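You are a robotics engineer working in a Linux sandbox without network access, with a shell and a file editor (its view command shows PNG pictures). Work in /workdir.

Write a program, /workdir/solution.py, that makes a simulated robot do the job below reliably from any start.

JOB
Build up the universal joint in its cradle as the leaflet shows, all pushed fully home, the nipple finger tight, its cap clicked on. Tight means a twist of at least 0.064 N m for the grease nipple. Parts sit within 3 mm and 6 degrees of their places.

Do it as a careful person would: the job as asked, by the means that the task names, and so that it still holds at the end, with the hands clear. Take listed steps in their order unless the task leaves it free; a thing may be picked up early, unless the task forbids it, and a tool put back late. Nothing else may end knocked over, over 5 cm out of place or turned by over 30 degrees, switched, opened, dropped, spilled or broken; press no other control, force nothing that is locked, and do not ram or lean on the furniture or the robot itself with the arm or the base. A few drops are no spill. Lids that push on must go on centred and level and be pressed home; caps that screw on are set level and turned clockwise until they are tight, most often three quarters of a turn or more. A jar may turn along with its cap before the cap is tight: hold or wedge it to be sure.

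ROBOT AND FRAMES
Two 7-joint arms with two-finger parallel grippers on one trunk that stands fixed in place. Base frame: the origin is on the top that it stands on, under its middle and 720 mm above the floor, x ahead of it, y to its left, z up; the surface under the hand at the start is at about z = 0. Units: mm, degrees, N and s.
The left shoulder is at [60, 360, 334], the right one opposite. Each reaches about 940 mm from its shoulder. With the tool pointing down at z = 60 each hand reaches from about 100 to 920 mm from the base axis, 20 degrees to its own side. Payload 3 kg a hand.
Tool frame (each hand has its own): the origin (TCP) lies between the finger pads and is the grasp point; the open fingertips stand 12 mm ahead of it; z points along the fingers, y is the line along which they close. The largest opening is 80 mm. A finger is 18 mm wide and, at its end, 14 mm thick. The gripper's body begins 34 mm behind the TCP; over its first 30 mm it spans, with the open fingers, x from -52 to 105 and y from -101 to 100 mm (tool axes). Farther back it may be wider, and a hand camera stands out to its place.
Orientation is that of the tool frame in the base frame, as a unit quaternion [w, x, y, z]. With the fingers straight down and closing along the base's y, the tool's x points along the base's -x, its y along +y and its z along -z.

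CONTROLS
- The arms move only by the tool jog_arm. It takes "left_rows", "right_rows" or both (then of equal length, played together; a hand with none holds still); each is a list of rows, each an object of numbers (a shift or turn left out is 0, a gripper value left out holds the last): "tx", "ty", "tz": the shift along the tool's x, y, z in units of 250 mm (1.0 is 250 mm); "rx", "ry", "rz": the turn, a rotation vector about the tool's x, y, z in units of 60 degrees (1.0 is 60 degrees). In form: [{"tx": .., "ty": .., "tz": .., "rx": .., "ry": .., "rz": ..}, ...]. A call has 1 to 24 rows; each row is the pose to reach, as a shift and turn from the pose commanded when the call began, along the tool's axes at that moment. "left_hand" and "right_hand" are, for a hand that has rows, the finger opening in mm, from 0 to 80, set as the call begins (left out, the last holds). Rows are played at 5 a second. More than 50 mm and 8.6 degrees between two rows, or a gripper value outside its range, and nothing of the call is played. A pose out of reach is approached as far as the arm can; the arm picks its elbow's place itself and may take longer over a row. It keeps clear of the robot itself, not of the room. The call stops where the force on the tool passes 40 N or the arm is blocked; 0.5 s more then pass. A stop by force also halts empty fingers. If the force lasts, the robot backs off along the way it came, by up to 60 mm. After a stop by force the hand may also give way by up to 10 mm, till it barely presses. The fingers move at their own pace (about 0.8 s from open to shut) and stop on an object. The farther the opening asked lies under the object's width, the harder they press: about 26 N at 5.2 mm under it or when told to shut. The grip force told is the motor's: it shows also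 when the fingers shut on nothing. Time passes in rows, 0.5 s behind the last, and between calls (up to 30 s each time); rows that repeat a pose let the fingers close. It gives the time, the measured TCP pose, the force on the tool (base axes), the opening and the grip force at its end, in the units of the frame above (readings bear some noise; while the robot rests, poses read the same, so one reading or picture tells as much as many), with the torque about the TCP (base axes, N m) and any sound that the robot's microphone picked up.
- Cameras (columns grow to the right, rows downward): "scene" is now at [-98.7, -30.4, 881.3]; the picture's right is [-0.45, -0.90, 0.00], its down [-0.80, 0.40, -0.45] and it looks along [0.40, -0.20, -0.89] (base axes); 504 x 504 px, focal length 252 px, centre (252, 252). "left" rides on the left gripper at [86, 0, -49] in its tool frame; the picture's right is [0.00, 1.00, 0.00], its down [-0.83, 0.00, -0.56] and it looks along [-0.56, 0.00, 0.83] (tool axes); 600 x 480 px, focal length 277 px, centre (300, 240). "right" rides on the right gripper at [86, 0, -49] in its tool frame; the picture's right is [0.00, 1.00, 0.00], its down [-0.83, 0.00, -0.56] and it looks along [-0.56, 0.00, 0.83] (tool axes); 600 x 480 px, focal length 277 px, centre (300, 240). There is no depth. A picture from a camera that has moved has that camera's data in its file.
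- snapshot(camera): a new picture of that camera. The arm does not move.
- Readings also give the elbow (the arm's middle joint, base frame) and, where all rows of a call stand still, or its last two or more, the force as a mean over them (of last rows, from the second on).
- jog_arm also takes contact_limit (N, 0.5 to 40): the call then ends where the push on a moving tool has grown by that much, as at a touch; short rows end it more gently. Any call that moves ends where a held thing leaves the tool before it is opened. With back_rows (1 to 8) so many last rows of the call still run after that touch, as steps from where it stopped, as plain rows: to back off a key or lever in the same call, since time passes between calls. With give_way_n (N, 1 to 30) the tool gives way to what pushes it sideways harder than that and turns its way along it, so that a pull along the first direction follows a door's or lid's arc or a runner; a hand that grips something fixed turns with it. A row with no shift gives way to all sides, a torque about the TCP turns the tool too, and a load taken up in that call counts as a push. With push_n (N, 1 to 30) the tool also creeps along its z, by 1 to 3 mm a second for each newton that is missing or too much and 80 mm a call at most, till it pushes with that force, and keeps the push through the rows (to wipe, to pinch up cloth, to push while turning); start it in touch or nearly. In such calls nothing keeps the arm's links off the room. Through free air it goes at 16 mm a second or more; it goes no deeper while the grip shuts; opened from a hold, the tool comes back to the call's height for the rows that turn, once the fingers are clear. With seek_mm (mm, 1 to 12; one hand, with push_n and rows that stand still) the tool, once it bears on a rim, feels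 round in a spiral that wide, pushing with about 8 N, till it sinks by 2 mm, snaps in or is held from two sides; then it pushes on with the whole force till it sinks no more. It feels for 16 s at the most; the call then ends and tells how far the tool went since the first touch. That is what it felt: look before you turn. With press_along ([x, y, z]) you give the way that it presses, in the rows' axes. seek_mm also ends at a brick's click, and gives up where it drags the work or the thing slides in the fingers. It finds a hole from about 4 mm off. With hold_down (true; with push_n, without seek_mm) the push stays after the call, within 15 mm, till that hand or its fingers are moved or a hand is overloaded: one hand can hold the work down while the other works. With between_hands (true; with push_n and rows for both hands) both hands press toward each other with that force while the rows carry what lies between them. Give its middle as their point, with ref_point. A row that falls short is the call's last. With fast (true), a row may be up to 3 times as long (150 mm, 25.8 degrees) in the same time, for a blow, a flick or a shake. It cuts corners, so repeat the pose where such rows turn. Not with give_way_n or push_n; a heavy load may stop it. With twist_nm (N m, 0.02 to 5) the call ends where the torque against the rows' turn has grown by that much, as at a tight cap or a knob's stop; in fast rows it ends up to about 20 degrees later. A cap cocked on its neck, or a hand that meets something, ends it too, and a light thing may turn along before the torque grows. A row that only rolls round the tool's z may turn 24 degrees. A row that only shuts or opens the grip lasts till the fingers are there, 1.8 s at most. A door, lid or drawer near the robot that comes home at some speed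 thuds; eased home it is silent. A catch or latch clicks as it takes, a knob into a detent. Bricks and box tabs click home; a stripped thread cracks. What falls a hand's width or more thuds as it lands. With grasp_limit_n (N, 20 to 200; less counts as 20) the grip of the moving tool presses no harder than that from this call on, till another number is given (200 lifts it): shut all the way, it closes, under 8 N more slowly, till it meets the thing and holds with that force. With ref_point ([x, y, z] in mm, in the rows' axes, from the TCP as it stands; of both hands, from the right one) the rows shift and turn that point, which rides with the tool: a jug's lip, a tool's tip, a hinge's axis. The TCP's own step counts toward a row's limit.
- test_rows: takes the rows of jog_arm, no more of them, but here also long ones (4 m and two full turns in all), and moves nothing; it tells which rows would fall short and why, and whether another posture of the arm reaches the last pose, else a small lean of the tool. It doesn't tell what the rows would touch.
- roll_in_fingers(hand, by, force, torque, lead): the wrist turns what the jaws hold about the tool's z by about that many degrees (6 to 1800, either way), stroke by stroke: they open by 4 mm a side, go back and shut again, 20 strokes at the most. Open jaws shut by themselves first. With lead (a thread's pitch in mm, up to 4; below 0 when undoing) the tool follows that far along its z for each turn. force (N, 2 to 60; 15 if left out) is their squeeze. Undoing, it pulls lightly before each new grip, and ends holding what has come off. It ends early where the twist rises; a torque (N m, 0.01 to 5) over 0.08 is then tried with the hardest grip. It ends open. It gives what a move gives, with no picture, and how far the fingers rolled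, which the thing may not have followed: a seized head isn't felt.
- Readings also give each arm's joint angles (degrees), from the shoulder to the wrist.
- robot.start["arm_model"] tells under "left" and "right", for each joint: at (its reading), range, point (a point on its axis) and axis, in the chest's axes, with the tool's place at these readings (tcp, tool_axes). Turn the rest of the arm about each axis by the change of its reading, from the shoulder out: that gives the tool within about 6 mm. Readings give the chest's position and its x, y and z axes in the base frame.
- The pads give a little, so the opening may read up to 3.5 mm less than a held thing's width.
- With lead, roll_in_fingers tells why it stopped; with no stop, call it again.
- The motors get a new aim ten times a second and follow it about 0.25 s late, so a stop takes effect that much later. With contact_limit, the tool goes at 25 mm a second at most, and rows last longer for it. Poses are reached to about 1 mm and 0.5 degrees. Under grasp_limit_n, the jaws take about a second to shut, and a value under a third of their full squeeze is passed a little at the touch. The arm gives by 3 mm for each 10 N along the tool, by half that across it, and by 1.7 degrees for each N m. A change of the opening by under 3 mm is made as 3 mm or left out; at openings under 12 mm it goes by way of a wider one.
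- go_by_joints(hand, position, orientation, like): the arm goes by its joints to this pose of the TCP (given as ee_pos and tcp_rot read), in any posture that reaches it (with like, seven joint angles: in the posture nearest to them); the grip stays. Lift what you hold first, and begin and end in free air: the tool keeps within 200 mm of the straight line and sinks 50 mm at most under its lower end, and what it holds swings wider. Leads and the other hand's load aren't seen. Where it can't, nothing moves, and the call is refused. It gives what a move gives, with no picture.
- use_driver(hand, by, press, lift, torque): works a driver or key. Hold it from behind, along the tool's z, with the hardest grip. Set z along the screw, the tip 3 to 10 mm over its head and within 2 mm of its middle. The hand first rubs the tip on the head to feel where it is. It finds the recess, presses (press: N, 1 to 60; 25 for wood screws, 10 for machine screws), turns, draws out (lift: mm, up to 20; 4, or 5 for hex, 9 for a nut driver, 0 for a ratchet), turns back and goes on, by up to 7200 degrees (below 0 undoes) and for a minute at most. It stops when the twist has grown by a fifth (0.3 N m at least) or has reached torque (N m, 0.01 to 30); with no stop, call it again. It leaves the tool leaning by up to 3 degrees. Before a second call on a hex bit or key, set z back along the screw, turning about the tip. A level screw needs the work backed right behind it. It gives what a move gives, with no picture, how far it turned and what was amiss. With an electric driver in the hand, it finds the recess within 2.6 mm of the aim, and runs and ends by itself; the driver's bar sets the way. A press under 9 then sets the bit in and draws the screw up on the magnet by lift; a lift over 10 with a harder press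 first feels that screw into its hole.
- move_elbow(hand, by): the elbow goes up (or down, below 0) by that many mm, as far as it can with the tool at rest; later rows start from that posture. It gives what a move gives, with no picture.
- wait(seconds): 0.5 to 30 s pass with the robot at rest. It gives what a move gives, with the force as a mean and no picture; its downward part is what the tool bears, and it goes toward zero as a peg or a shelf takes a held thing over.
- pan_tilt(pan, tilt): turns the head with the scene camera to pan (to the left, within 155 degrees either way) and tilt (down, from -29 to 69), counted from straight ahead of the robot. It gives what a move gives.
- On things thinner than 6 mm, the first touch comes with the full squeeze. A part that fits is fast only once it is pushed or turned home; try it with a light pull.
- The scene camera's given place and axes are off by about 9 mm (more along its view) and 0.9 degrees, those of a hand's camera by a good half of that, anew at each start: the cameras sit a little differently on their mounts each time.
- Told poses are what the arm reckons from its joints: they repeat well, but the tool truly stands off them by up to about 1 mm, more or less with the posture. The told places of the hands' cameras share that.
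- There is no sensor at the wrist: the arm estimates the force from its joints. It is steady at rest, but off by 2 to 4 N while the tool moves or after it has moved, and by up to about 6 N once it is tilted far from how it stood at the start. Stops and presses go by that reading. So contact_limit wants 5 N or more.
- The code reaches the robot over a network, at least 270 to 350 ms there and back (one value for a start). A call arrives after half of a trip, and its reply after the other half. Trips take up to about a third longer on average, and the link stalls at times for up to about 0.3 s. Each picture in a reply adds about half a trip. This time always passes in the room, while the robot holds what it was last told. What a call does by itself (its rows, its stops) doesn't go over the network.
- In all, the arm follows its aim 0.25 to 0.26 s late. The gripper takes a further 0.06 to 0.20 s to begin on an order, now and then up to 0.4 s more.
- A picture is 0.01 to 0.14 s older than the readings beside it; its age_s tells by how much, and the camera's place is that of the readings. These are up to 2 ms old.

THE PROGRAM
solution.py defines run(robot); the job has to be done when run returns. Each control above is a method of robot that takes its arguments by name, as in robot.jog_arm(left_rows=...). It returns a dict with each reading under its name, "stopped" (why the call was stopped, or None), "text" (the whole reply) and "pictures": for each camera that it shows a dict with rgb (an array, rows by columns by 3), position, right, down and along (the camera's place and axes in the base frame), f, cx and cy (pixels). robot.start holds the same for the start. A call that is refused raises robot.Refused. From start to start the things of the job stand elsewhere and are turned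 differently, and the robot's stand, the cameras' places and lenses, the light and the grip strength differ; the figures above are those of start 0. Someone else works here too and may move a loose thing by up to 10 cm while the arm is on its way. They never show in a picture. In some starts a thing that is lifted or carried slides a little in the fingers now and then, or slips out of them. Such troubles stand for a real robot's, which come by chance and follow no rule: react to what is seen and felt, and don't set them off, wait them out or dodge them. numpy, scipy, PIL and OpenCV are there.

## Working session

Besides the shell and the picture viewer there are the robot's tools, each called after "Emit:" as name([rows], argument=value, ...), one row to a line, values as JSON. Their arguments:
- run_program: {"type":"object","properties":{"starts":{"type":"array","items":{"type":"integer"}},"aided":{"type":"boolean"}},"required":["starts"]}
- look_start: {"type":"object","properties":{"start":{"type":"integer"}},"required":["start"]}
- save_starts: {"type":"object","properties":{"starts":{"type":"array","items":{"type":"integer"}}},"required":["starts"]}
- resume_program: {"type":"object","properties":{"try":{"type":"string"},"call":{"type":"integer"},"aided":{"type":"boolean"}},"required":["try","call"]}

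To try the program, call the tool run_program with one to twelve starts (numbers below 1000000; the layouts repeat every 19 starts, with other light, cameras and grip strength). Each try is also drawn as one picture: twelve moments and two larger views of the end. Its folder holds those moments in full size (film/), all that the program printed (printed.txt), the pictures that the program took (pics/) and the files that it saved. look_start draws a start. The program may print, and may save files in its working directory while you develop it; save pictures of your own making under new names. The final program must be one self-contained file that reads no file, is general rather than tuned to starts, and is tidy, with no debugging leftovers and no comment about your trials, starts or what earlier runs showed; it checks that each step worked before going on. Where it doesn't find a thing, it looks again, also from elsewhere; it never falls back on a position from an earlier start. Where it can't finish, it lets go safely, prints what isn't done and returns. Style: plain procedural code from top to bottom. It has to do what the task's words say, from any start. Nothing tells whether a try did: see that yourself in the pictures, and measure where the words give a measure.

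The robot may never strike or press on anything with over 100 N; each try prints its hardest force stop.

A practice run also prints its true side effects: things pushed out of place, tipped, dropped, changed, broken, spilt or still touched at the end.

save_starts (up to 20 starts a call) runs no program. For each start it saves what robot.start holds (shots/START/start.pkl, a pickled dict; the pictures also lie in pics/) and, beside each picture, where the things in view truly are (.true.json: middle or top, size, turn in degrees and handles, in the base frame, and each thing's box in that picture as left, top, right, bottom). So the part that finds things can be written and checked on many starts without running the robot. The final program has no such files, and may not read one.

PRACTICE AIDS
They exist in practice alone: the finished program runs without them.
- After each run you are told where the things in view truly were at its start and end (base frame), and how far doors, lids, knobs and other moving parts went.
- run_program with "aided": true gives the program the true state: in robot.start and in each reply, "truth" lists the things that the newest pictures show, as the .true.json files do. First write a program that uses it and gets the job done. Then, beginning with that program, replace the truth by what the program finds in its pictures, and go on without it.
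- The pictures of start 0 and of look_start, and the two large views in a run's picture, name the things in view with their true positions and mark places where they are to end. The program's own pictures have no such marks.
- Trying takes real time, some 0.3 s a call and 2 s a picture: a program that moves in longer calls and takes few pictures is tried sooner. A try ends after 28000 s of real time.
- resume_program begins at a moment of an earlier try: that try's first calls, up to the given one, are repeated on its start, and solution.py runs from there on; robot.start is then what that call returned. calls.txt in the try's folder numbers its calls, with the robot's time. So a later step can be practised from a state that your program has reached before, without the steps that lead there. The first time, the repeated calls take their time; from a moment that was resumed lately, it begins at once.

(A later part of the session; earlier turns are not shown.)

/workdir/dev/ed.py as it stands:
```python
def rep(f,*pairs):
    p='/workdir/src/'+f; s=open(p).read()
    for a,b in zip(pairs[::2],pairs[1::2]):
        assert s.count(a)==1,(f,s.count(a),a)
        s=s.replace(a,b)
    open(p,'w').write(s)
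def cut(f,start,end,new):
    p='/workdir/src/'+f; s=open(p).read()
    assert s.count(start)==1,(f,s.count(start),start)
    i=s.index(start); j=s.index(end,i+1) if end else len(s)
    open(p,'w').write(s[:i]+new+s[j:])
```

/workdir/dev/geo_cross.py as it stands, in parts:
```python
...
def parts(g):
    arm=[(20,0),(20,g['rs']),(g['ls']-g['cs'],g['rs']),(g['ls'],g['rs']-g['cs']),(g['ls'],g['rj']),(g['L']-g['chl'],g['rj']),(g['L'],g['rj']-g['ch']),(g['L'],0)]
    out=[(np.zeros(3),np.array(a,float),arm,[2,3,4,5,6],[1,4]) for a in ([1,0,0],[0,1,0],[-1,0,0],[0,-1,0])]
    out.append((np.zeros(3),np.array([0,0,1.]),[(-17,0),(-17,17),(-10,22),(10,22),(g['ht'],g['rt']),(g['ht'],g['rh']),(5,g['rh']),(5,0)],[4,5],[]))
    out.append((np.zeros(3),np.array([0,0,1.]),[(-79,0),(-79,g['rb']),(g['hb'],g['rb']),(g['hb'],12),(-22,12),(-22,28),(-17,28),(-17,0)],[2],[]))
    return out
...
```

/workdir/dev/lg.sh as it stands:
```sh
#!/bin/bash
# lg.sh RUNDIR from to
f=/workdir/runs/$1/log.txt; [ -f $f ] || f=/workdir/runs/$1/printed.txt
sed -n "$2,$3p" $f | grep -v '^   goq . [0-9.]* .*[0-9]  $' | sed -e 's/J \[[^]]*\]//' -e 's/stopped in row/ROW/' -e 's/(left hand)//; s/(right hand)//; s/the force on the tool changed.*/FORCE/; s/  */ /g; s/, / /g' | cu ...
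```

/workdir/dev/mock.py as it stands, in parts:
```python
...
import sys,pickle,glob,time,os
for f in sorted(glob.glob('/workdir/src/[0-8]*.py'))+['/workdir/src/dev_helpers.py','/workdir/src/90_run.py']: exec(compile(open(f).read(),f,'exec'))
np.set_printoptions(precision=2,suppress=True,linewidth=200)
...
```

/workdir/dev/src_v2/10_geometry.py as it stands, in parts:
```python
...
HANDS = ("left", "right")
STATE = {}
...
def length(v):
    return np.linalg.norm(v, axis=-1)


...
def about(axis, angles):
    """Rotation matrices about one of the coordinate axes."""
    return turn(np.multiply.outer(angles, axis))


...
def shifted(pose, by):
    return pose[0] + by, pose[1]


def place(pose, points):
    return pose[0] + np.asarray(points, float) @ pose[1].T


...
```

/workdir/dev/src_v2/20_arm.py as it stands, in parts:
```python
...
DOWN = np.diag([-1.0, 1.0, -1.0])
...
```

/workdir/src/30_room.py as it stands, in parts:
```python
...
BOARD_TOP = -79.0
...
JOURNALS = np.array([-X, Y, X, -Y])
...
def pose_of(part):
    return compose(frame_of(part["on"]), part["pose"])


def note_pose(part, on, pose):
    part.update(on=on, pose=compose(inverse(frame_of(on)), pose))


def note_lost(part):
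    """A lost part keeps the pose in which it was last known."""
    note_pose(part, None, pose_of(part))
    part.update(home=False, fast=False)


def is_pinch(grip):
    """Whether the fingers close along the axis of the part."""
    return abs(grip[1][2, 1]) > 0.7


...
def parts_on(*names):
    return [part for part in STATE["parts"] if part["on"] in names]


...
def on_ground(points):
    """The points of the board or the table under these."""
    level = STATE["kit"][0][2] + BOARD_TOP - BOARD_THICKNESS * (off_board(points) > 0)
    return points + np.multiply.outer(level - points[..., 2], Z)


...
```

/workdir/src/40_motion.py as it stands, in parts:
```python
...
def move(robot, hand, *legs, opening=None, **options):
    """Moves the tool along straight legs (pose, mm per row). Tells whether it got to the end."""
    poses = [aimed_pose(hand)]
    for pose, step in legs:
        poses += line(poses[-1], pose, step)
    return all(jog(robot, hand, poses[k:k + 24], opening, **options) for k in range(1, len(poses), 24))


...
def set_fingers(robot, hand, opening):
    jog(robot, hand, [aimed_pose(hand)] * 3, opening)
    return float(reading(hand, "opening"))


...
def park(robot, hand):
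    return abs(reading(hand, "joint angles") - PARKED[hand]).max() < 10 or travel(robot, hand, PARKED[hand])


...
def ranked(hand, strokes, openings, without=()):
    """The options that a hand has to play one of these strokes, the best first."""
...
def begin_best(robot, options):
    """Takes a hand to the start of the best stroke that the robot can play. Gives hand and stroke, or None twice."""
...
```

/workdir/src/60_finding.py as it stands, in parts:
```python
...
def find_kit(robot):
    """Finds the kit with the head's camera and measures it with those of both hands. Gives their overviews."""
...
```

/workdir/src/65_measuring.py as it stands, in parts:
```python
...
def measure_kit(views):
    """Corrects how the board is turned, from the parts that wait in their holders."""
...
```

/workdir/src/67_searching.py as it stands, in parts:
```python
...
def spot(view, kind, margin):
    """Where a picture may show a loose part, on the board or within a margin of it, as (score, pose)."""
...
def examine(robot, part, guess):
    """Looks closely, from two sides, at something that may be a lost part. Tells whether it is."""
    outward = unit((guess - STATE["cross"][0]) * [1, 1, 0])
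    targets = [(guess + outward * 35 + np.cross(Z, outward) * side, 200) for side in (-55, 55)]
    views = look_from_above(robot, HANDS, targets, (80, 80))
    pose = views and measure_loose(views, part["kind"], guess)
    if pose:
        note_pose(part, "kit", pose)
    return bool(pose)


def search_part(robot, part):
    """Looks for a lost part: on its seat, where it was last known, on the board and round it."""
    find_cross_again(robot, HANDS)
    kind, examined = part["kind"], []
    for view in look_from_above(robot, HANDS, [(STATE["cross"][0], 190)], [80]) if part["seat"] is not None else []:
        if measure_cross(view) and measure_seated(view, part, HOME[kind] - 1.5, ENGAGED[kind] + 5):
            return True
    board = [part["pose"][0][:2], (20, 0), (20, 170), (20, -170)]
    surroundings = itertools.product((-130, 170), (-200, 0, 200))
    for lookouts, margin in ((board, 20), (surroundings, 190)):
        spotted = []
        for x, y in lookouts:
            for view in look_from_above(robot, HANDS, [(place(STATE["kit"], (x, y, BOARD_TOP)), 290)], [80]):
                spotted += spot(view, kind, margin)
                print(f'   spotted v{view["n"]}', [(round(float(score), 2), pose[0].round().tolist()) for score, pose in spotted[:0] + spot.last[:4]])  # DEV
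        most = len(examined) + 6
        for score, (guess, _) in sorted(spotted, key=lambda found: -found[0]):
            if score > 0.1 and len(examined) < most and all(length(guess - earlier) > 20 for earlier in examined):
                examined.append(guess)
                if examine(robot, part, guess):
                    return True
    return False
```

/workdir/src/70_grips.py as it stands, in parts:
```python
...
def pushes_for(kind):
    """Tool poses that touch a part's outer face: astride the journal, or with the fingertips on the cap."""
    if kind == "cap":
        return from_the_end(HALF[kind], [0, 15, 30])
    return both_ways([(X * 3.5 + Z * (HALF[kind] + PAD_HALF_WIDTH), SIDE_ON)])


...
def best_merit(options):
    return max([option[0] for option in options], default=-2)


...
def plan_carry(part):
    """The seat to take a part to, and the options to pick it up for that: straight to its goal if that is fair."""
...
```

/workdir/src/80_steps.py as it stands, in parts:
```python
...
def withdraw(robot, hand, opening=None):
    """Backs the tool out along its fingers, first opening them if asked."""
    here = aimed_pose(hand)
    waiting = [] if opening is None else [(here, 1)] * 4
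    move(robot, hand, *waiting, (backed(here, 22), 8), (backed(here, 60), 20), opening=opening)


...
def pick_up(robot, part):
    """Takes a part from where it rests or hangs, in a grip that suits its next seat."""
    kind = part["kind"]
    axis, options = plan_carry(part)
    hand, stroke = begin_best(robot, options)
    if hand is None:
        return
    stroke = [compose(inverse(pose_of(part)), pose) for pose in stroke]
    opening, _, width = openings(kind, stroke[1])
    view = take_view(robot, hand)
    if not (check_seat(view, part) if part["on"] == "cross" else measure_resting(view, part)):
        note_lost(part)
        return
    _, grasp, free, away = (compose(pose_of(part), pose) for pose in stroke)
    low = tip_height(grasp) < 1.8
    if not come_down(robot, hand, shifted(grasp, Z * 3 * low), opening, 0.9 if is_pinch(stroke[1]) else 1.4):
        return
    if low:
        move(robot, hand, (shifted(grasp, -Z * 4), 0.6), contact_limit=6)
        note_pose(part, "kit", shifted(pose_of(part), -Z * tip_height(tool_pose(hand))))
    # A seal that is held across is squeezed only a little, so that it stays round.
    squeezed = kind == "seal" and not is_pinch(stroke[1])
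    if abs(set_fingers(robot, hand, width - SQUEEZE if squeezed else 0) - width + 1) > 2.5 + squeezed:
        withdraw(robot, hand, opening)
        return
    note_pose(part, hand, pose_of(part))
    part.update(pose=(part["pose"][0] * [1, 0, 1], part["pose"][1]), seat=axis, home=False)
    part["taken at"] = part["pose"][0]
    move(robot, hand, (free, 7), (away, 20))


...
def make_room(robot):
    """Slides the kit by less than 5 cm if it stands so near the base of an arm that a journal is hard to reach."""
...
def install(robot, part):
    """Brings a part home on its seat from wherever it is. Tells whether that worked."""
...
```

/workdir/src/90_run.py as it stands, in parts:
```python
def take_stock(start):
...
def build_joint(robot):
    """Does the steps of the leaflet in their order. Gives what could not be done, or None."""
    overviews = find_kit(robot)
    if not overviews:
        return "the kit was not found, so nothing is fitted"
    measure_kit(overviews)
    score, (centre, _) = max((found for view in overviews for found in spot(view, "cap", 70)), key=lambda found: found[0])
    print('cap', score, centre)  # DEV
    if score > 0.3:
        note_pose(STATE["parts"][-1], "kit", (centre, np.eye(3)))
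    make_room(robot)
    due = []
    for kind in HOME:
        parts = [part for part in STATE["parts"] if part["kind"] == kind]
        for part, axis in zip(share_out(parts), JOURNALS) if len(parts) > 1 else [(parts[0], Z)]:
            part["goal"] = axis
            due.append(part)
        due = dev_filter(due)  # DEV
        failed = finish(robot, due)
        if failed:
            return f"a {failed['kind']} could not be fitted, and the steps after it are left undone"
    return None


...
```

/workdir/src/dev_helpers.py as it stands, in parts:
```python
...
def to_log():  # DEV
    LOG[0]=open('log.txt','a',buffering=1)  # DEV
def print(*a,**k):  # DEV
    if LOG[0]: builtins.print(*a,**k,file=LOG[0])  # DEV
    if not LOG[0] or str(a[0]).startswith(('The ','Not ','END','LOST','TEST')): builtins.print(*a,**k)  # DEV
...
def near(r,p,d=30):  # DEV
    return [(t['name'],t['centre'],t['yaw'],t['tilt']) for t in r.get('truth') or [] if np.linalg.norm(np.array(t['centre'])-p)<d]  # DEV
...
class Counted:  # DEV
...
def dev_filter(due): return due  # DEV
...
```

```bash
cd /workdir; cat > /tmp/e.py <<'EOF'
exec(open('/workdir/dev/ed.py').read())
rep('90_run.py','if score > 0.3:','if score > 0.65:',
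'''        due = dev_filter(due)  # DEV
''','''        if kind == "cap":
            note_lost(parts[0])  # It stands loose, so it is looked for anew.
        due = dev_filter(due)  # DEV
''')
rep('67_searching.py','''    board = [part["pose"][0][:2],''','''    if examine(robot, part, on_ground(pose_of(part)[0]) + Z * 10):
        return True
    board = [part["pose"][0][:2],''',
'''        note_pose(part, "kit", pose)
    return bool(pose)''','''        note_pose(part, "kit", pose)
    print('   examined', guess.round(), [view['n'] for view in views], bool(pose), near(robot.snapshot(camera=views[0]['camera']), guess, 40) if views and 'truth' in robot.start else '')  # DEV
    return bool(pose)''')
rep('80_steps.py','''0.9 if is_pinch(stroke[1]) else 1.4):
        return
''','''0.9 if is_pinch(stroke[1]) else 1.4):
        note_lost(part)
        return
''','''        withdraw(robot, hand, opening)
        return
    note_pose(part, hand''','''        withdraw(robot, hand, opening)
        note_lost(part)
        return
    note_pose(part, hand''')
rep('80_steps.py','''    axis, options = plan_carry(part)
''','''    axis, options = plan_carry(part)
    print('   plan', axis, len(options), round(best_merit(options), 2))  # DEV
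''')
EOF
python3 /tmp/e.py; cat > dev/x_drop.py <<'EOF'

def drop(robot, part, x, y, height, roll=0, pitch=0, yaw=None):
    """takes the part and lets it fall, its middle this high over the board, tool rolled/pitched"""
    pick_up(robot, part)
    hand = part["on"]
    if hand not in HANDS: print('TEST no pick'); return
    centre = place(STATE["kit"], (x, y, BOARD_TOP + height))
    strokes = []
    for a in range(0, 360, 30) if yaw is None else [yaw]:
        R = about(Z, a) @ DOWN @ about(X, roll) @ about(Y, pitch)
        end = (centre - R @ part["pose"][0], R); strokes.append([shifted(end, Z * 40), end])
    stroke = begin_best(robot, ranked(hand, strokes, [45], [part]))[1]
    if stroke and part["on"] == hand: move(robot, hand, (stroke[1], 8))
    if part["on"] == hand:
        note_lost(part)
        set_fingers(robot, hand, 60); withdraw(robot, hand)
    robot.wait(seconds=2)
    print('TEST dropped', part["kind"], centre.round(), [(t['centre'], t.get('yaw'), t.get('tilt')) for t in robot.snapshot(camera='scene').get('truth') or [] if part["kind"].split()[-1] in t['name'] and t['centre'][2] < 60 and not any(length(np.array(t['centre'])-pose_of(p)[0])<6 for p in parts_on('kit') if p["kind"]==part["kind"])])

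def prepare(robot):
    take_stock(robot.start)
    overviews = find_kit(robot); measure_kit(overviews)
    score, (centre, _) = max((found for view in overviews for found in spot(view, "cap", 70)), key=lambda found: found[0])
    note_pose(STATE["parts"][-1], "kit", (centre, np.eye(3)))
    make_room(robot)

def trial(robot, k, goal, *a, **kw):
    part = STATE["parts"][k]; part["goal"] = goal; t = STATE["readings"]["t"]
    if a: drop(robot, part, *a, **kw)
    ok = install(robot, part)
    print('TEST', part["kind"], ok and part["on"], round(STATE["readings"]["t"] - t))
EOF
cat dev/x_drop.py > dev/x.py; cat >> dev/x.py <<'EOF'
def run(robot):
    robot = Counted(robot); to_log(); prepare(robot)
    trial(robot, 0, JOURNALS[1], 110, 60, 45, roll=40)
    trial(robot, 4, JOURNALS[1], 110, 60, 45, roll=40)
    for hand in HANDS: park(robot, hand)
    print('END', STATE["readings"]["t"])
EOF
dev/build.sh dev/x.py
```

```text
(no output)
```

Emit:
run_program(starts=[19], aided=true)

```text
start 19: the program ran to its end; ended at 1142 s after 492 calls; force stops 0; side effects: uj seal3 is still touched; picture: runs/026_start19/film.png
truly, at the start (base frame, mm): dust ring middle [205.0, -37.0, 33.0], turned -90.0 degrees; rubber seal middle [205.0, 43.0, 33.0], turned -90.0 degrees; needle cup middle [215.0, -335.0, 34.0], turned -90.0 degrees; rubber seal middle [263.0, 43.0, 33.0], turned -90.0 degrees; needle cup middle [215.0, -415.0, 34.0], turned -90.0 degrees; dust ring middle [321.0, -37.0, 33.0], turned -90.0 degrees; rubber seal middle [321.0, 43.0, 33.0], turned -90.0 degrees; needle cup middle [300.0, -335.0, 34.0], turned -90.0 degrees; dust ring middle [379.0, -37.0, 33.0], turned -90.0 degrees; needle cup middle [300.0, -415.0, 34.0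], turned -90.0 degrees; grease nipple middle [385.0, -336.0, 33.0], turned -90.0 degrees; dust cap middle [422.0, -434.0, 22.0], turned 57.0 degrees; leaflet middle [773.0, 29.0, 133.0], turned -94.0 degrees; lorry joint cross middle [280.0, -186.0, 94.0], turned -90.0 degrees; pebble middle [605.0, 34.0, 4.0], turned -71.0 degrees; pebble middle [600.0, -27.0, 5.0], turned 53.0 degrees
truly, at the end (base frame, mm): dust ring middle [205.0, -37.0, 33.0], turned -90.0 degrees; rubber seal middle [205.0, 43.0, 33.0], turned -90.0 degrees; needle cup middle [215.0, -335.0, 34.0], turned -90.0 degrees; dust ring middle [263.0, -37.0, 33.0], turned -90.0 degrees; rubber seal middle [263.0, 43.0, 33.0], turned -90.0 degrees; needle cup middle [215.0, -415.0, 34.0], turned -90.0 degrees; dust ring middle [321.0, -37.0, 33.0], turned -90.0 degrees; rubber seal middle [321.0, 43.0, 33.0], turned -90.0 degrees; needle cup middle [300.0, -335.0, 34.0], turned -90.0 degrees; dust ring middle [280.0, -153.0, 94.0], turned 0.0 degrees; rubber seal middle [297.0, -296.0, 633.0], turned 82.0 degrees; needle cup middle [300.0, -415.0, 34.0], turned -90.0 degrees; grease nipple middle [385.0, -336.0, 33.0], turned -90.0 degrees; dust cap middle [422.0, -434.0, 22.0], turned 57.0 degrees; wing nut middle [300.0, 341.0, 157.0], turned -90.0 degrees; copper washer middle [300.0, 341.0, 143.0], turned -90.0 degrees
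TEST dropped dust ring [ 391. -127.   61.] [([390.0, -113.0, 18.0], 14.0, 0)]
TEST dust ring cross 135
TEST dropped seal [ 391. -126.   61.] [([393.0, -113.0, 18.0], 40.0, 0)]
TEST seal False 964
END 1141.8
```

```bash
cd /workdir; dev/lg.sh 026_start19 22 175 200
```

```text
 mount left [ 6.44 -5.24 -8. 0.23 0.18 -0.02 0. 0. 0. 0. 0. 0. ]
 mount left [ 5.92 -6.21 -7.64 -0.32 0.4 -0.13 0.27 0.4 0.67 -0.01 -0.01 3.06]
 calibrated left [ 280.86 -185.86 94.85] [-0.01 -0.01 -0.18] [0.76 0.81 0.83 0.83]
 kit [ 280.57 -186.23 94.51] [-0.01 -0.01 -0.16] [0.82 0.79]
 plan [0. 1. 0.] 30 1.25
 begin left merit 1.25 at [379.9 -59.1 40.5] z [ 0. -0. -1.] x [ 0. 1. -0.]
 resting v9 dust ring [379.84 -36.45 33.48] [-0.16 1.07 -0.01] [ 1. -0.01 -0.02] support 0.97 contrast 0.97
 jog l 55.1 [380.2 -58.7 40.0] e [0.4 -0.6 -0.5 0.4] F [-0.5 -1.8 -0.3] op 18.2 0.0 
 jog l 56.8 [380.2 -58.7 40.2] e [0.4 -0.6 -0.3 0.4] F [-0.5 -1.8 -0.1] op 4.3 36.9 
 jog l 58.9 [381.3 -57.9 115.7] e [0.1 0.1 0.2 0.3] F [-1.4 0.3 -1.4] op 4.3 36.7 
 begin left merit 0.62 at [ 413. -122.1 65.8] z [ 0. -0.64 -0.77] x [-1. 0. 0.]
 jog l 65.1 [413.1 -122.7 66.1] e [0.1 -0.6 0.3 0.2] F [0.3 -0.9 -0.9] op 4.3 36.9 
 jog l 67.1 [413.0 -122.6 66.0] e [0.0 -0.5 0.2 0.2] F [0.3 -0.9 -0.8] op 60.1 0.1 
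 jog l 69.0 [413.1 -84.3 111.6] e [0.1 -0.7 -0.1 0.1] F [1.1 -2.0 -1.1] op 60.1 0.0 
TEST dropped dust ring [ 391. -127. 61.] [([390.0 -113.0 18.0] 14.0 0)]
STEP dust ring [0. 1. 0.] [0. 1. 0.] None 69.0 calls 40
 begin left merit 0.92 at [ 323.4 -128.1 298.5] z [-0.28 -0.48 -0.83] x [-0.41 -0.72 0.56]
 kit [ 281.18 -186.1 94.57] [-0.02 -0.01 -0.15] [0.82]
 begin left merit 0.93 at [ 344.7 -193.2 188.5] z [-0.56 0. -0.83] x [-0.83 0. 0.56]
 jog l 89.3 [344.9 -193.6 188.2] e [0.2 -0.4 -0.3 0.2] F [1.0 0.5 -0.2] op 79.9 0.0 
 cross v11 [ 280.74 -185.67 95.42] [-0.01 0.02 -0.14] 0.83
 seated v11 dust ring [0. 1. 0.] 63.96 tilt 0.2 support 0.26 contrast -0.00
 begin left merit 0.92 at [ 507. -132.8 129.1] z [-0.48 -0.28 -0.83] x [-0.72 -0.41 0.56]
 jog l 94.8 [506.8 -132.7 129.2] e [-0.2 0.1 0.1 0.3] F [1.4 0.4 -0.5] op 79.9 0.1 
 jog l 97.5 [454.8 -35.8 129.0] e [-0.3 0.0 -0.1 0.2] F [0.5 0.0 -1.3] op 79.9 0.1 
 loose dust ring [ 390.9 -112.5 17.3] [-0. -0.05 1. ]
 support 0.84 contrast 0.48
 support 0.85 contrast 0.96
 examined [ 391. -127. 26.] [12 13] True [('dust ring' [390.0 -113.0 18.0] 14.0 0)]
STEP dust ring [0. 1. 0.] [0. 1. 0.] kit 97.5 calls 55
 plan [0. 1. 0.] 60 0.7
 begin left merit 0.64 at [ 392.5 -111.5 31. ] z [-0.59 -0.34 -0.73] x [-0.63 -0.37 0.68]
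 resting v14 dust ring [ 390.69 -112.02 18.09] [-0.21 0.45 0.02] [-0. 0. 1.] support 0.62 contrast 0.81
 jog l 117.8 [392.0 -111.2 33.9] e [-0.3 -0.1 -0.1 0.3] F [0.0 0.2 0.1] op 47.9 0.0 
 jog l 120.9 [392.4 -111.1 30.3] e [0.1 -0.0 3.3 0.1] F [0.6 0.8 1.1] op 47.9 0.1 ROW 11 : FORCE
 jog l 122.5 [392.4 -111.2 30.4] e [0.0 -0.1 0.1 0.1] F [0.7 0.5 0.7] op 33.7 37.1 
 jog l 124.5 [424.5 -91.9 91.2] e [-0.3 0.4 -0.1 0.1] F [0.8 0.7 -1.5] op 33.7 37.1 
STEP dust ring [0. 1. 0.] [0. 1. 0.] left 124.5 calls 62
 begin left merit 0.51 at [ 281.9 -102.3 97. ] z [-0.34 -0.73 -0.59] x [-0.36 0.68 -0.63]
 held v15 dust ring [-0.42 0.1 1.59] [ 0. 0. -0.] 0.71
 cross v15 [ 280.91 -185.53 94.05] [-0.02 -0.06 -0.15] 0.8
 jog l 139.3 [282.2 -100.9 96.3] e [-0.2 -0.2 -0.1 0.1] F [1.6 -0.8 -2.5] op 33.7 37.1 
 cross v16 [ 280.83 -185.77 93.92] [-0.03 -0.01 -0.18] 0.7
 held v16 dust ring [-0.74 0.02 0.6 ] [0. 0.1 0. ] 0.75
 jog l 141.8 [282.1 -104.5 95.9] e [-0.2 -0.5 -0.2 0.1] F [1.8 -0.1 -2.5] op 33.7 36.9 
 jog l 147.4 [282.0 -114.6 95.9] e [-0.2 -0.1 -0.2 0.1] F [1.0 0.6 -2.2] op 33.7 37.3 
 jog l 149.1 [281.4 -116.9 96.1] e [-0.8 0.1 -0.0 0.1] F [2.3 0.6 -1.4] op 33.7 36.3 
 taken to 54.06 
 jog l 152.1 [302.4 -73.4 131.2] e [-0.5 -0.3 -0.2 0.2] F [1.3 -1.0 -1.7] op 45.5 0.1 
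 cross v17 [ 281. -186.22 94.37] [-0.02 -0.04 0.35] 0.82
 seated v17 dust ring [0. 1. 0.] 57.74 tilt 0.2 support 0.95 contrast 0.87
STEP dust ring [0. 1. 0.] [0. 1. 0.] cross 152.1 calls 76
 begin left merit 0.98 at [ 280.5 -111.4 97.9] z [ 0. -0. -1.] x [-0.01 1. -0. ]
 cross v18 [ 280.48 -185.81 93.96] [-0. -0.01 0.4 ] 0.8
 jog l 165.9 [279.3 -111.5 97.9] e [-0.6 -0.5 0.4 0.1] F [-0.3 0.3 0.2] op 25.7 0.1 
 jog l 170.9 [280.0 -141.9 97.0] e [-0.2 1.6 -0.5 0.2] F [0.6 4.8 0.8] op 25.7 0.1 
 pushed to 32.82 [0.6 4.8 0.8]
 jog l 173.1 [280.0 -137.9 157.3] e [-0.1 -0.0 -0.2 0.1] F [-0.3 -0.7 -0.9] op 25.7 0.0 
 cross v19 [ 280.63 -185.65 94.71] [-0.02 0.01 0.18] 0.81
 seated v19 dust ring [0. 1. 0.] 34.01 tilt 1.0 support 0.88 contrast 0.75
TEST dust ring cross 135
 plan [0. 1. 0.] 24 1.26
 begin left merit 1.26 at [380.1 21.4 40. ] z [ 0. -0. -1.] x [ 0. 1. -0.]
 resting v20 seal [380.04 42.8 33.01] [-0.15 -0.17 -0.01] [ 1. -0. -0.02] support 0.96 contrast 0.81
 jog l 182.5 [379.8 20.9 39.8] e [-0.2 -0.3 -0.2 0.2] F [-0.8 0.6 0.1] op 18.5 0.1 
 jog l 184.3 [379.8 21.0 39.8] e [-0.2 -0.2 -0.2 0.2] F [-0.8 0.6 0.2] op 5.6 36.7 
 jog l 186.4 [380.6 21.0 115.4] e [-0.6 -0.2 0.4 0.2] F [0.1 -0.3 -1.1] op 5.6 36.5 
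 begin left merit 0.61 at [ 412.5 -121.7 65.7] z [ 0. -0.64 -0.77] x [-1. 0. 0.]
 jog l 192.8 [412.3 -122.1 65.5] e [-0.2 -0.4 -0.2 0.2] F [0.0 -1.2 -1.7] op 5.6 36.8 
 jog l 194.6 [412.3 -122.0 65.4] e [-0.2 -0.3 -0.3 0.2] F [0.1 -1.1 -1.5] op 60.1 0.0 
 jog l 196.4 [412.2 -83.9 111.3] e [-0.3 -0.8 -0.4 0.0] F [1.0 -1.8 -1.0] op 60.1 0.1 
TEST dropped seal [ 391. -126. 61.] [([393.0 -113.0 18.0] 40.0 0)]
STEP seal [0. 1. 0.] [0. 1. 0.] None 196.4 calls 101
 begin left merit 0.92 at [ 323.1 -127.9 298.3] z [-0.28 -0.48 -0.83] x [-0.41 -0.72 0.56]
 kit [ 281.45 -186.38 94.59] [-0.01 -0.01 -0.16] [0.81]
 begin left merit 0.92 at [ 319.1 -135.4 188.3] z [-0.28 -0.48 -0.83] x [-0.41 -0.72 0.56]
 jog l 215.2 [319.0 -135.8 188.1] e [-0.1 -0.4 -0.2 0.3] F [0.4 -0.3 -0.3] op 79.9 0.1 
 cross v22 [ 280.56 -186.93 93.82] [ 0.01 -0.01 0.08] 0.83
 seated v22 seal [0. 1. 0.] 39.49 tilt 0.0 support 0.33 contrast -0.01
 begin left merit 0.91 at [ 486.1 -107. 129.1] z [-0.28 -0.48 -0.83] x [-0.41 -0.72 0.56]
 jog l 220.3 [486.0 -107.5 129.2] e [-0.1 -0.5 0.1 0.3] F [0.7 -1.2 0.4] op 79.9 0.0 
 jog l 223.1 [433.1 -10.9 129.3] e [-0.6 -0.6 0.2 0.3] F [1.7 -0.9 -1.5] op 79.9 0.1 
 loose seal [ 393.5 -113.3 17.7] [-0.02 -0.06 1. ]
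 support 0.82 contrast 0.94
 support 0.74 contrast 0.97
 examined [ 391. -127. 26.] [23 24] True [('rubber seal' [393.0 -113.0 18.0] 40.0 0)]
STEP seal [0. 1. 0.] [0. 1. 0.] kit 223.1 calls 116
 plan [0. 1. 0.] 55 0.7
 begin left merit 0.63 at [ 394.8 -111.9 31. ] z [-0.48 -0.48 -0.73] x [-0.52 -0.52 0.68]
 resting v25 seal [ 393.25 -113.32 18.54] [-0.25 -0.06 -0.05] [-0. -0. 1.] support 0.53 contrast 0.98
 jog l 243.8 [393.9 -111.8 34.5] e [-0.6 0.2 0.5 0.3] F [1.9 -0.7 -1.5] op 47.9 0.0 
 jog l 246.7 [394.8 -112.4 30.4] e [0.3 -0.4 3.4 0.3] F [2.5 -0.3 -0.5] op 47.9 0.0 ROW 11 : FORCE
 jog l 248.5 [394.7 -112.5 30.4] e [-0.1 -0.1 0.0 0.0] F [2.2 -0.6 -1.5] op 32.3 0.6 
 jog l 250.6 [420.3 -85.1 91.3] e [-0.5 0.5 -0.1 0.4] F [1.2 0.1 -1.1] op 32.0 0.1 
STEP seal [0. 1. 0.] [0. 1. 0.] left 250.6 calls 123
 begin left merit 0.51 at [ 281.2 -103.9 95.3] z [-0.34 -0.73 -0.59] x [-0.37 0.68 -0.63]
 held v26 seal [ 1.37 -0.01 0.2 ] [ 0. -0.1 0. ] 0.1
 cross v26 [ 280.75 -185.7 93.97] [ 0. -0.05 0.29] 0.85
 jog l 264.5 [281.0 -102.3 95.1] e [-0.1 0.4 -0.3 0.3] F [2.4 0.4 -0.3] op 32.0 0.1 
 cross v27 [ 281.08 -185.23 93.68] [-0.04 0.02 0.44] 0.77
 held v27 seal [ 1.73 -0.07 3.99] [-0. -5.4 -0. ] SLID 0.53
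 jog l 267.4 [284.2 -103.7 99.5] e [0.3 0.8 -0.1 0.2] F [1.3 0.8 -1.4] op 32.0 0.1 
 jog l 273.1 [284.4 -114.7 99.0] e [0.4 0.3 -0.6 0.2] F [1.7 -0.3 -2.0] op 32.0 0.0 
 jog l 274.3 [284.4 -114.7 99.1] e [0.4 0.0 -0.5 0.2] F [1.7 -0.4 -2.0] op 32.0 0.0 
 taken to 57.35 
 jog l 277.9 [306.7 -74.7 138.9] e [0.6 0.1 0.3 0.2] F [1.6 -1.0 -1.9] op 43.9 0.0 
 cross v28 [ 280.93 -185.43 94.63] [-0.04 -0.04 0.21] 0.86
 seated v28 seal [0. 1. 0.] 53.1 tilt 0.1 support 0.61 contrast 0.04
STEP seal [0. 1. 0.] [0. 1. 0.] None 277.9 calls 137
 begin right merit 0.97 at [ 338.4 -149.6 301.6] z [-0.48 -0.28 -0.83] x [-0.72 -0.41 0.56]
 kit [ 280.39 -186.07 94.63] [ 0. -0.01 -0.17] [0.8]
 begin right merit 0.98 at [ 329.3 -154.7 191.7] z [-0.48 -0.28 -0.83] x [-0.72 -0.41 0.56]
 jog r 301.4 [329.3 -154.4 192.0] e [0.0 0.3 0.3 0.3] F [-0.3 0.6 -0.7] op 79.9 0.0 
 cross v30 [ 280.23 -186.65 94.57] [-0. -0.01 0.06] 0.76
 seated v30 seal [0. 1. 0.] 38.99 tilt 0.1 support 0.11 contrast -0.00
```

```bash
cd /workdir; dev/lg.sh 026_start19 175 900 170 | grep -E "STEP|plan|loose|examined|resting|held|taken|op (3[0-4]|[12]?[0-9])\.[0-9] [1-9]" | head -70; python3 dev/show.py 026:19 4 400 14 15 16 25 26 27 zoom; tail -5 runs/026_start19/calls.txt
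```

```text
 loose seal [ 282.4 -138.1 32.8] [-0.02 -0.96 0.29]
 examined [ 280. -129. 26.] [31 32] False []
 loose seal [408.6 -92.1 16.2] [ 0.01 -0. 1. ]
 examined [409. -92. 19.] [37 38] True [('rubber seal' [409.0 -91.0 18.0] 30.0 0)]
STEP seal [0. 1. 0.] [0. 1. 0.] kit 377.2 calls 180
 plan [0. 1. 0.] 55 0.7
 resting v39 seal [409.02 -91.97 18.56] [ 0.45 0.17 -0.07] [-0. 0. 1.] support 0.53 contrast 0.99
 jog r 401.7 [410.3 -90.5 30.8] e [0.0 0.1 0.0 0.0] F [-0.6 1.2 -0.3] op 32.3 1.1 
STEP seal [0. 1. 0.] [0. 1. 0.] right 403.7 calls 187
 held v40 seal [-0.02 0.01 -0.02] [-0. -0.1 -0. ] 0.15
 held v41 seal [-2.78 -0.15 6.61] [-0. -4.9 -0. ] SLID 0.53
 taken to 57.13 
STEP seal [0. 1. 0.] [0. 1. 0.] None 429.0 calls 200
 loose seal [ 281. -138.5 33.2] [-0.01 -0.97 0.26]
 examined [ 280. -130. 26.] [45 46] False []
 loose seal [419.7 -82.1 17.1] [0.04 0.12 0.99]
 examined [419. -83. 19.] [51 52] True [('rubber seal' [419.0 -82.0 18.0] 30.0 0)]
STEP seal [0. 1. 0.] [0. 1. 0.] kit 524.2 calls 240
 plan [0. 1. 0.] 32 0.65
 resting v53 seal [419.99 -81.27 17.1 ] [ 0.34 0.8 -0.05] [0.04 0.12 0.99] support 0.65 contrast 0.92
STEP seal [0. 1. 0.] [0. 1. 0.] right 552.8 calls 247
 held v54 seal [0.24 0. 0.04] [ 0. -0.1 -0. ] 0.05
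 held v55 seal [ 2.06 -0.05 4.18] [ 0. -4.5 0. ] SLID 0.34
 taken to 57.03 
STEP seal [0. 1. 0.] [0. 1. 0.] None 577.4 calls 259
 loose seal [ 277.6 -138.2 36.2] [ 0.05 -0.97 0.24]
 examined [ 281. -130. 26.] [59 60] False []
 loose seal [420.3 -81.2 17.2] [0.03 0.12 0.99]
 examined [421. -82. 19.] [65 66] True [('rubber seal' [420.0 -81.0 18.0] 30.0 0)]
STEP seal [0. 1. 0.] [0. 1. 0.] kit 667.7 calls 299
 plan [0. 1. 0.] 32 0.65
 resting v67 seal [420.14 -80.73 17.26] [-0.18 0.45 0.09] [0.03 0.12 0.99] support 0.68 contrast 0.89
 jog r 691.4 [420.6 -82.3 30.6] e [-0.9 0.0 -0.1 0.0] F [-0.4 -0.3 2.7] op 31.4 2.1 
STEP seal [0. 1. 0.] [0. 1. 0.] right 693.4 calls 306
 held v68 seal [0.02 0.01 0.07] [-0. -0.1 -0. ] 0.16
 held v69 seal [1.33 0.03 0.53] [-0. 0.3 -0. ] 0.49
 taken to 56.72 
STEP seal [0. 1. 0.] [0. 1. 0.] None 715.6 calls 318
 loose seal [ 265.9 -146.1 31.1] [ 0.21 -0.94 0.26]
 examined [ 280. -131. 26.] [73 74] False []
 loose seal [420.4 -81.1 16.6] [ 0.02 -0.03 1. ]
 examined [421. -81. 19.] [79 80] True [('rubber seal' [419.0 -81.0 18.0] 30.0 0)]
STEP seal [0. 1. 0.] [0. 1. 0.] kit 805.0 calls 357
 plan [0. 1. 0.] 55 0.71
 resting v81 seal [420.22 -81.59 18.44] [-0.16 -0.52 -0.19] [0. 0. 1.] support 0.72 contrast 0.98
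STEP seal [0. 1. 0.] [0. 1. 0.] right 831.7 calls 364
 held v82 seal [-0.97 0.08 -0.19] [-0. -0.1 -0. ] 0.19
 held v83 seal [-2.06 0.07 6.01] [ 0. -2.5 0. ] SLID 0.58
 taken to 57.55 
STEP seal [0. 1. 0.] [0. 1. 0.] None 853.9 calls 375
 loose seal [ 278.8 -137.2 39.4] [ 0.01 -0.97 0.23]
 examined [ 281. -128. 26.] [87 88] False []
 loose seal [427.5 -57.1 17.2] [0.09 0.03 1. ]
 examined [433. -52. 4.] [93 94] True [('rubber seal' [426.0 -58.0 18.0] 29.0 0)]
STEP seal [0. 1. 0.] [0. 1. 0.] kit 957.6 calls 421
 plan [0. 1. 0.] 45 0.68
 resting v95 seal [427.13 -57.55 17.27] [-0.4 -0.47 0.03] [0.09 0.04 1. ] support 0.63 contrast 0.91
STEP seal [0. 1. 0.] [0. 1. 0.] left 988.2 calls 428
 held v96 seal [ 0.75 -0.02 0.05] [ 0. -0.1 0. ] 0.12
 held v97 seal [-0.93 -0.09 5.26] [-0. -2.9 -0. ] SLID 0.58
 taken to 56.79 
STEP seal [0. 1. 0.] [0. 1. 0.] None 1011.4 calls 440
 loose seal [ 277. -138. 34.6] [ 0.02 -0.97 0.25]
 examined [ 281. -130. 26.] [101 102] False []
 loose seal [402. -69.8 16.4] [-0.01 -0.06 1. ]
 examined [402. -68. 19.] [107 108] True [('rubber seal' [402.0 -69.0 18.0] 30.0 0)]
STEP seal [0. 1. 0.] [0. 1. 0.] kit 1110.3 calls 483
 plan [0. 1. 0.] 46 0.66
 resting v109 seal [401.45 -69.54 18.57] [-0.55 0.25 -0.05] [0. 0. 1.] support 0.53 contrast 0.87
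 jog r 1135.4 [403.8 -70.4 29.6] e [0.1 0.0 0.1 0.0] F [-0.2 0.2 0.5] op 32.7 1.0 
488 1133.8 s jog_arm
489 1135.4 s jog_arm
490 1137.6 s jog_arm
491 1139.7 s go_by_joints
492 1141.8 s go_by_joints
```

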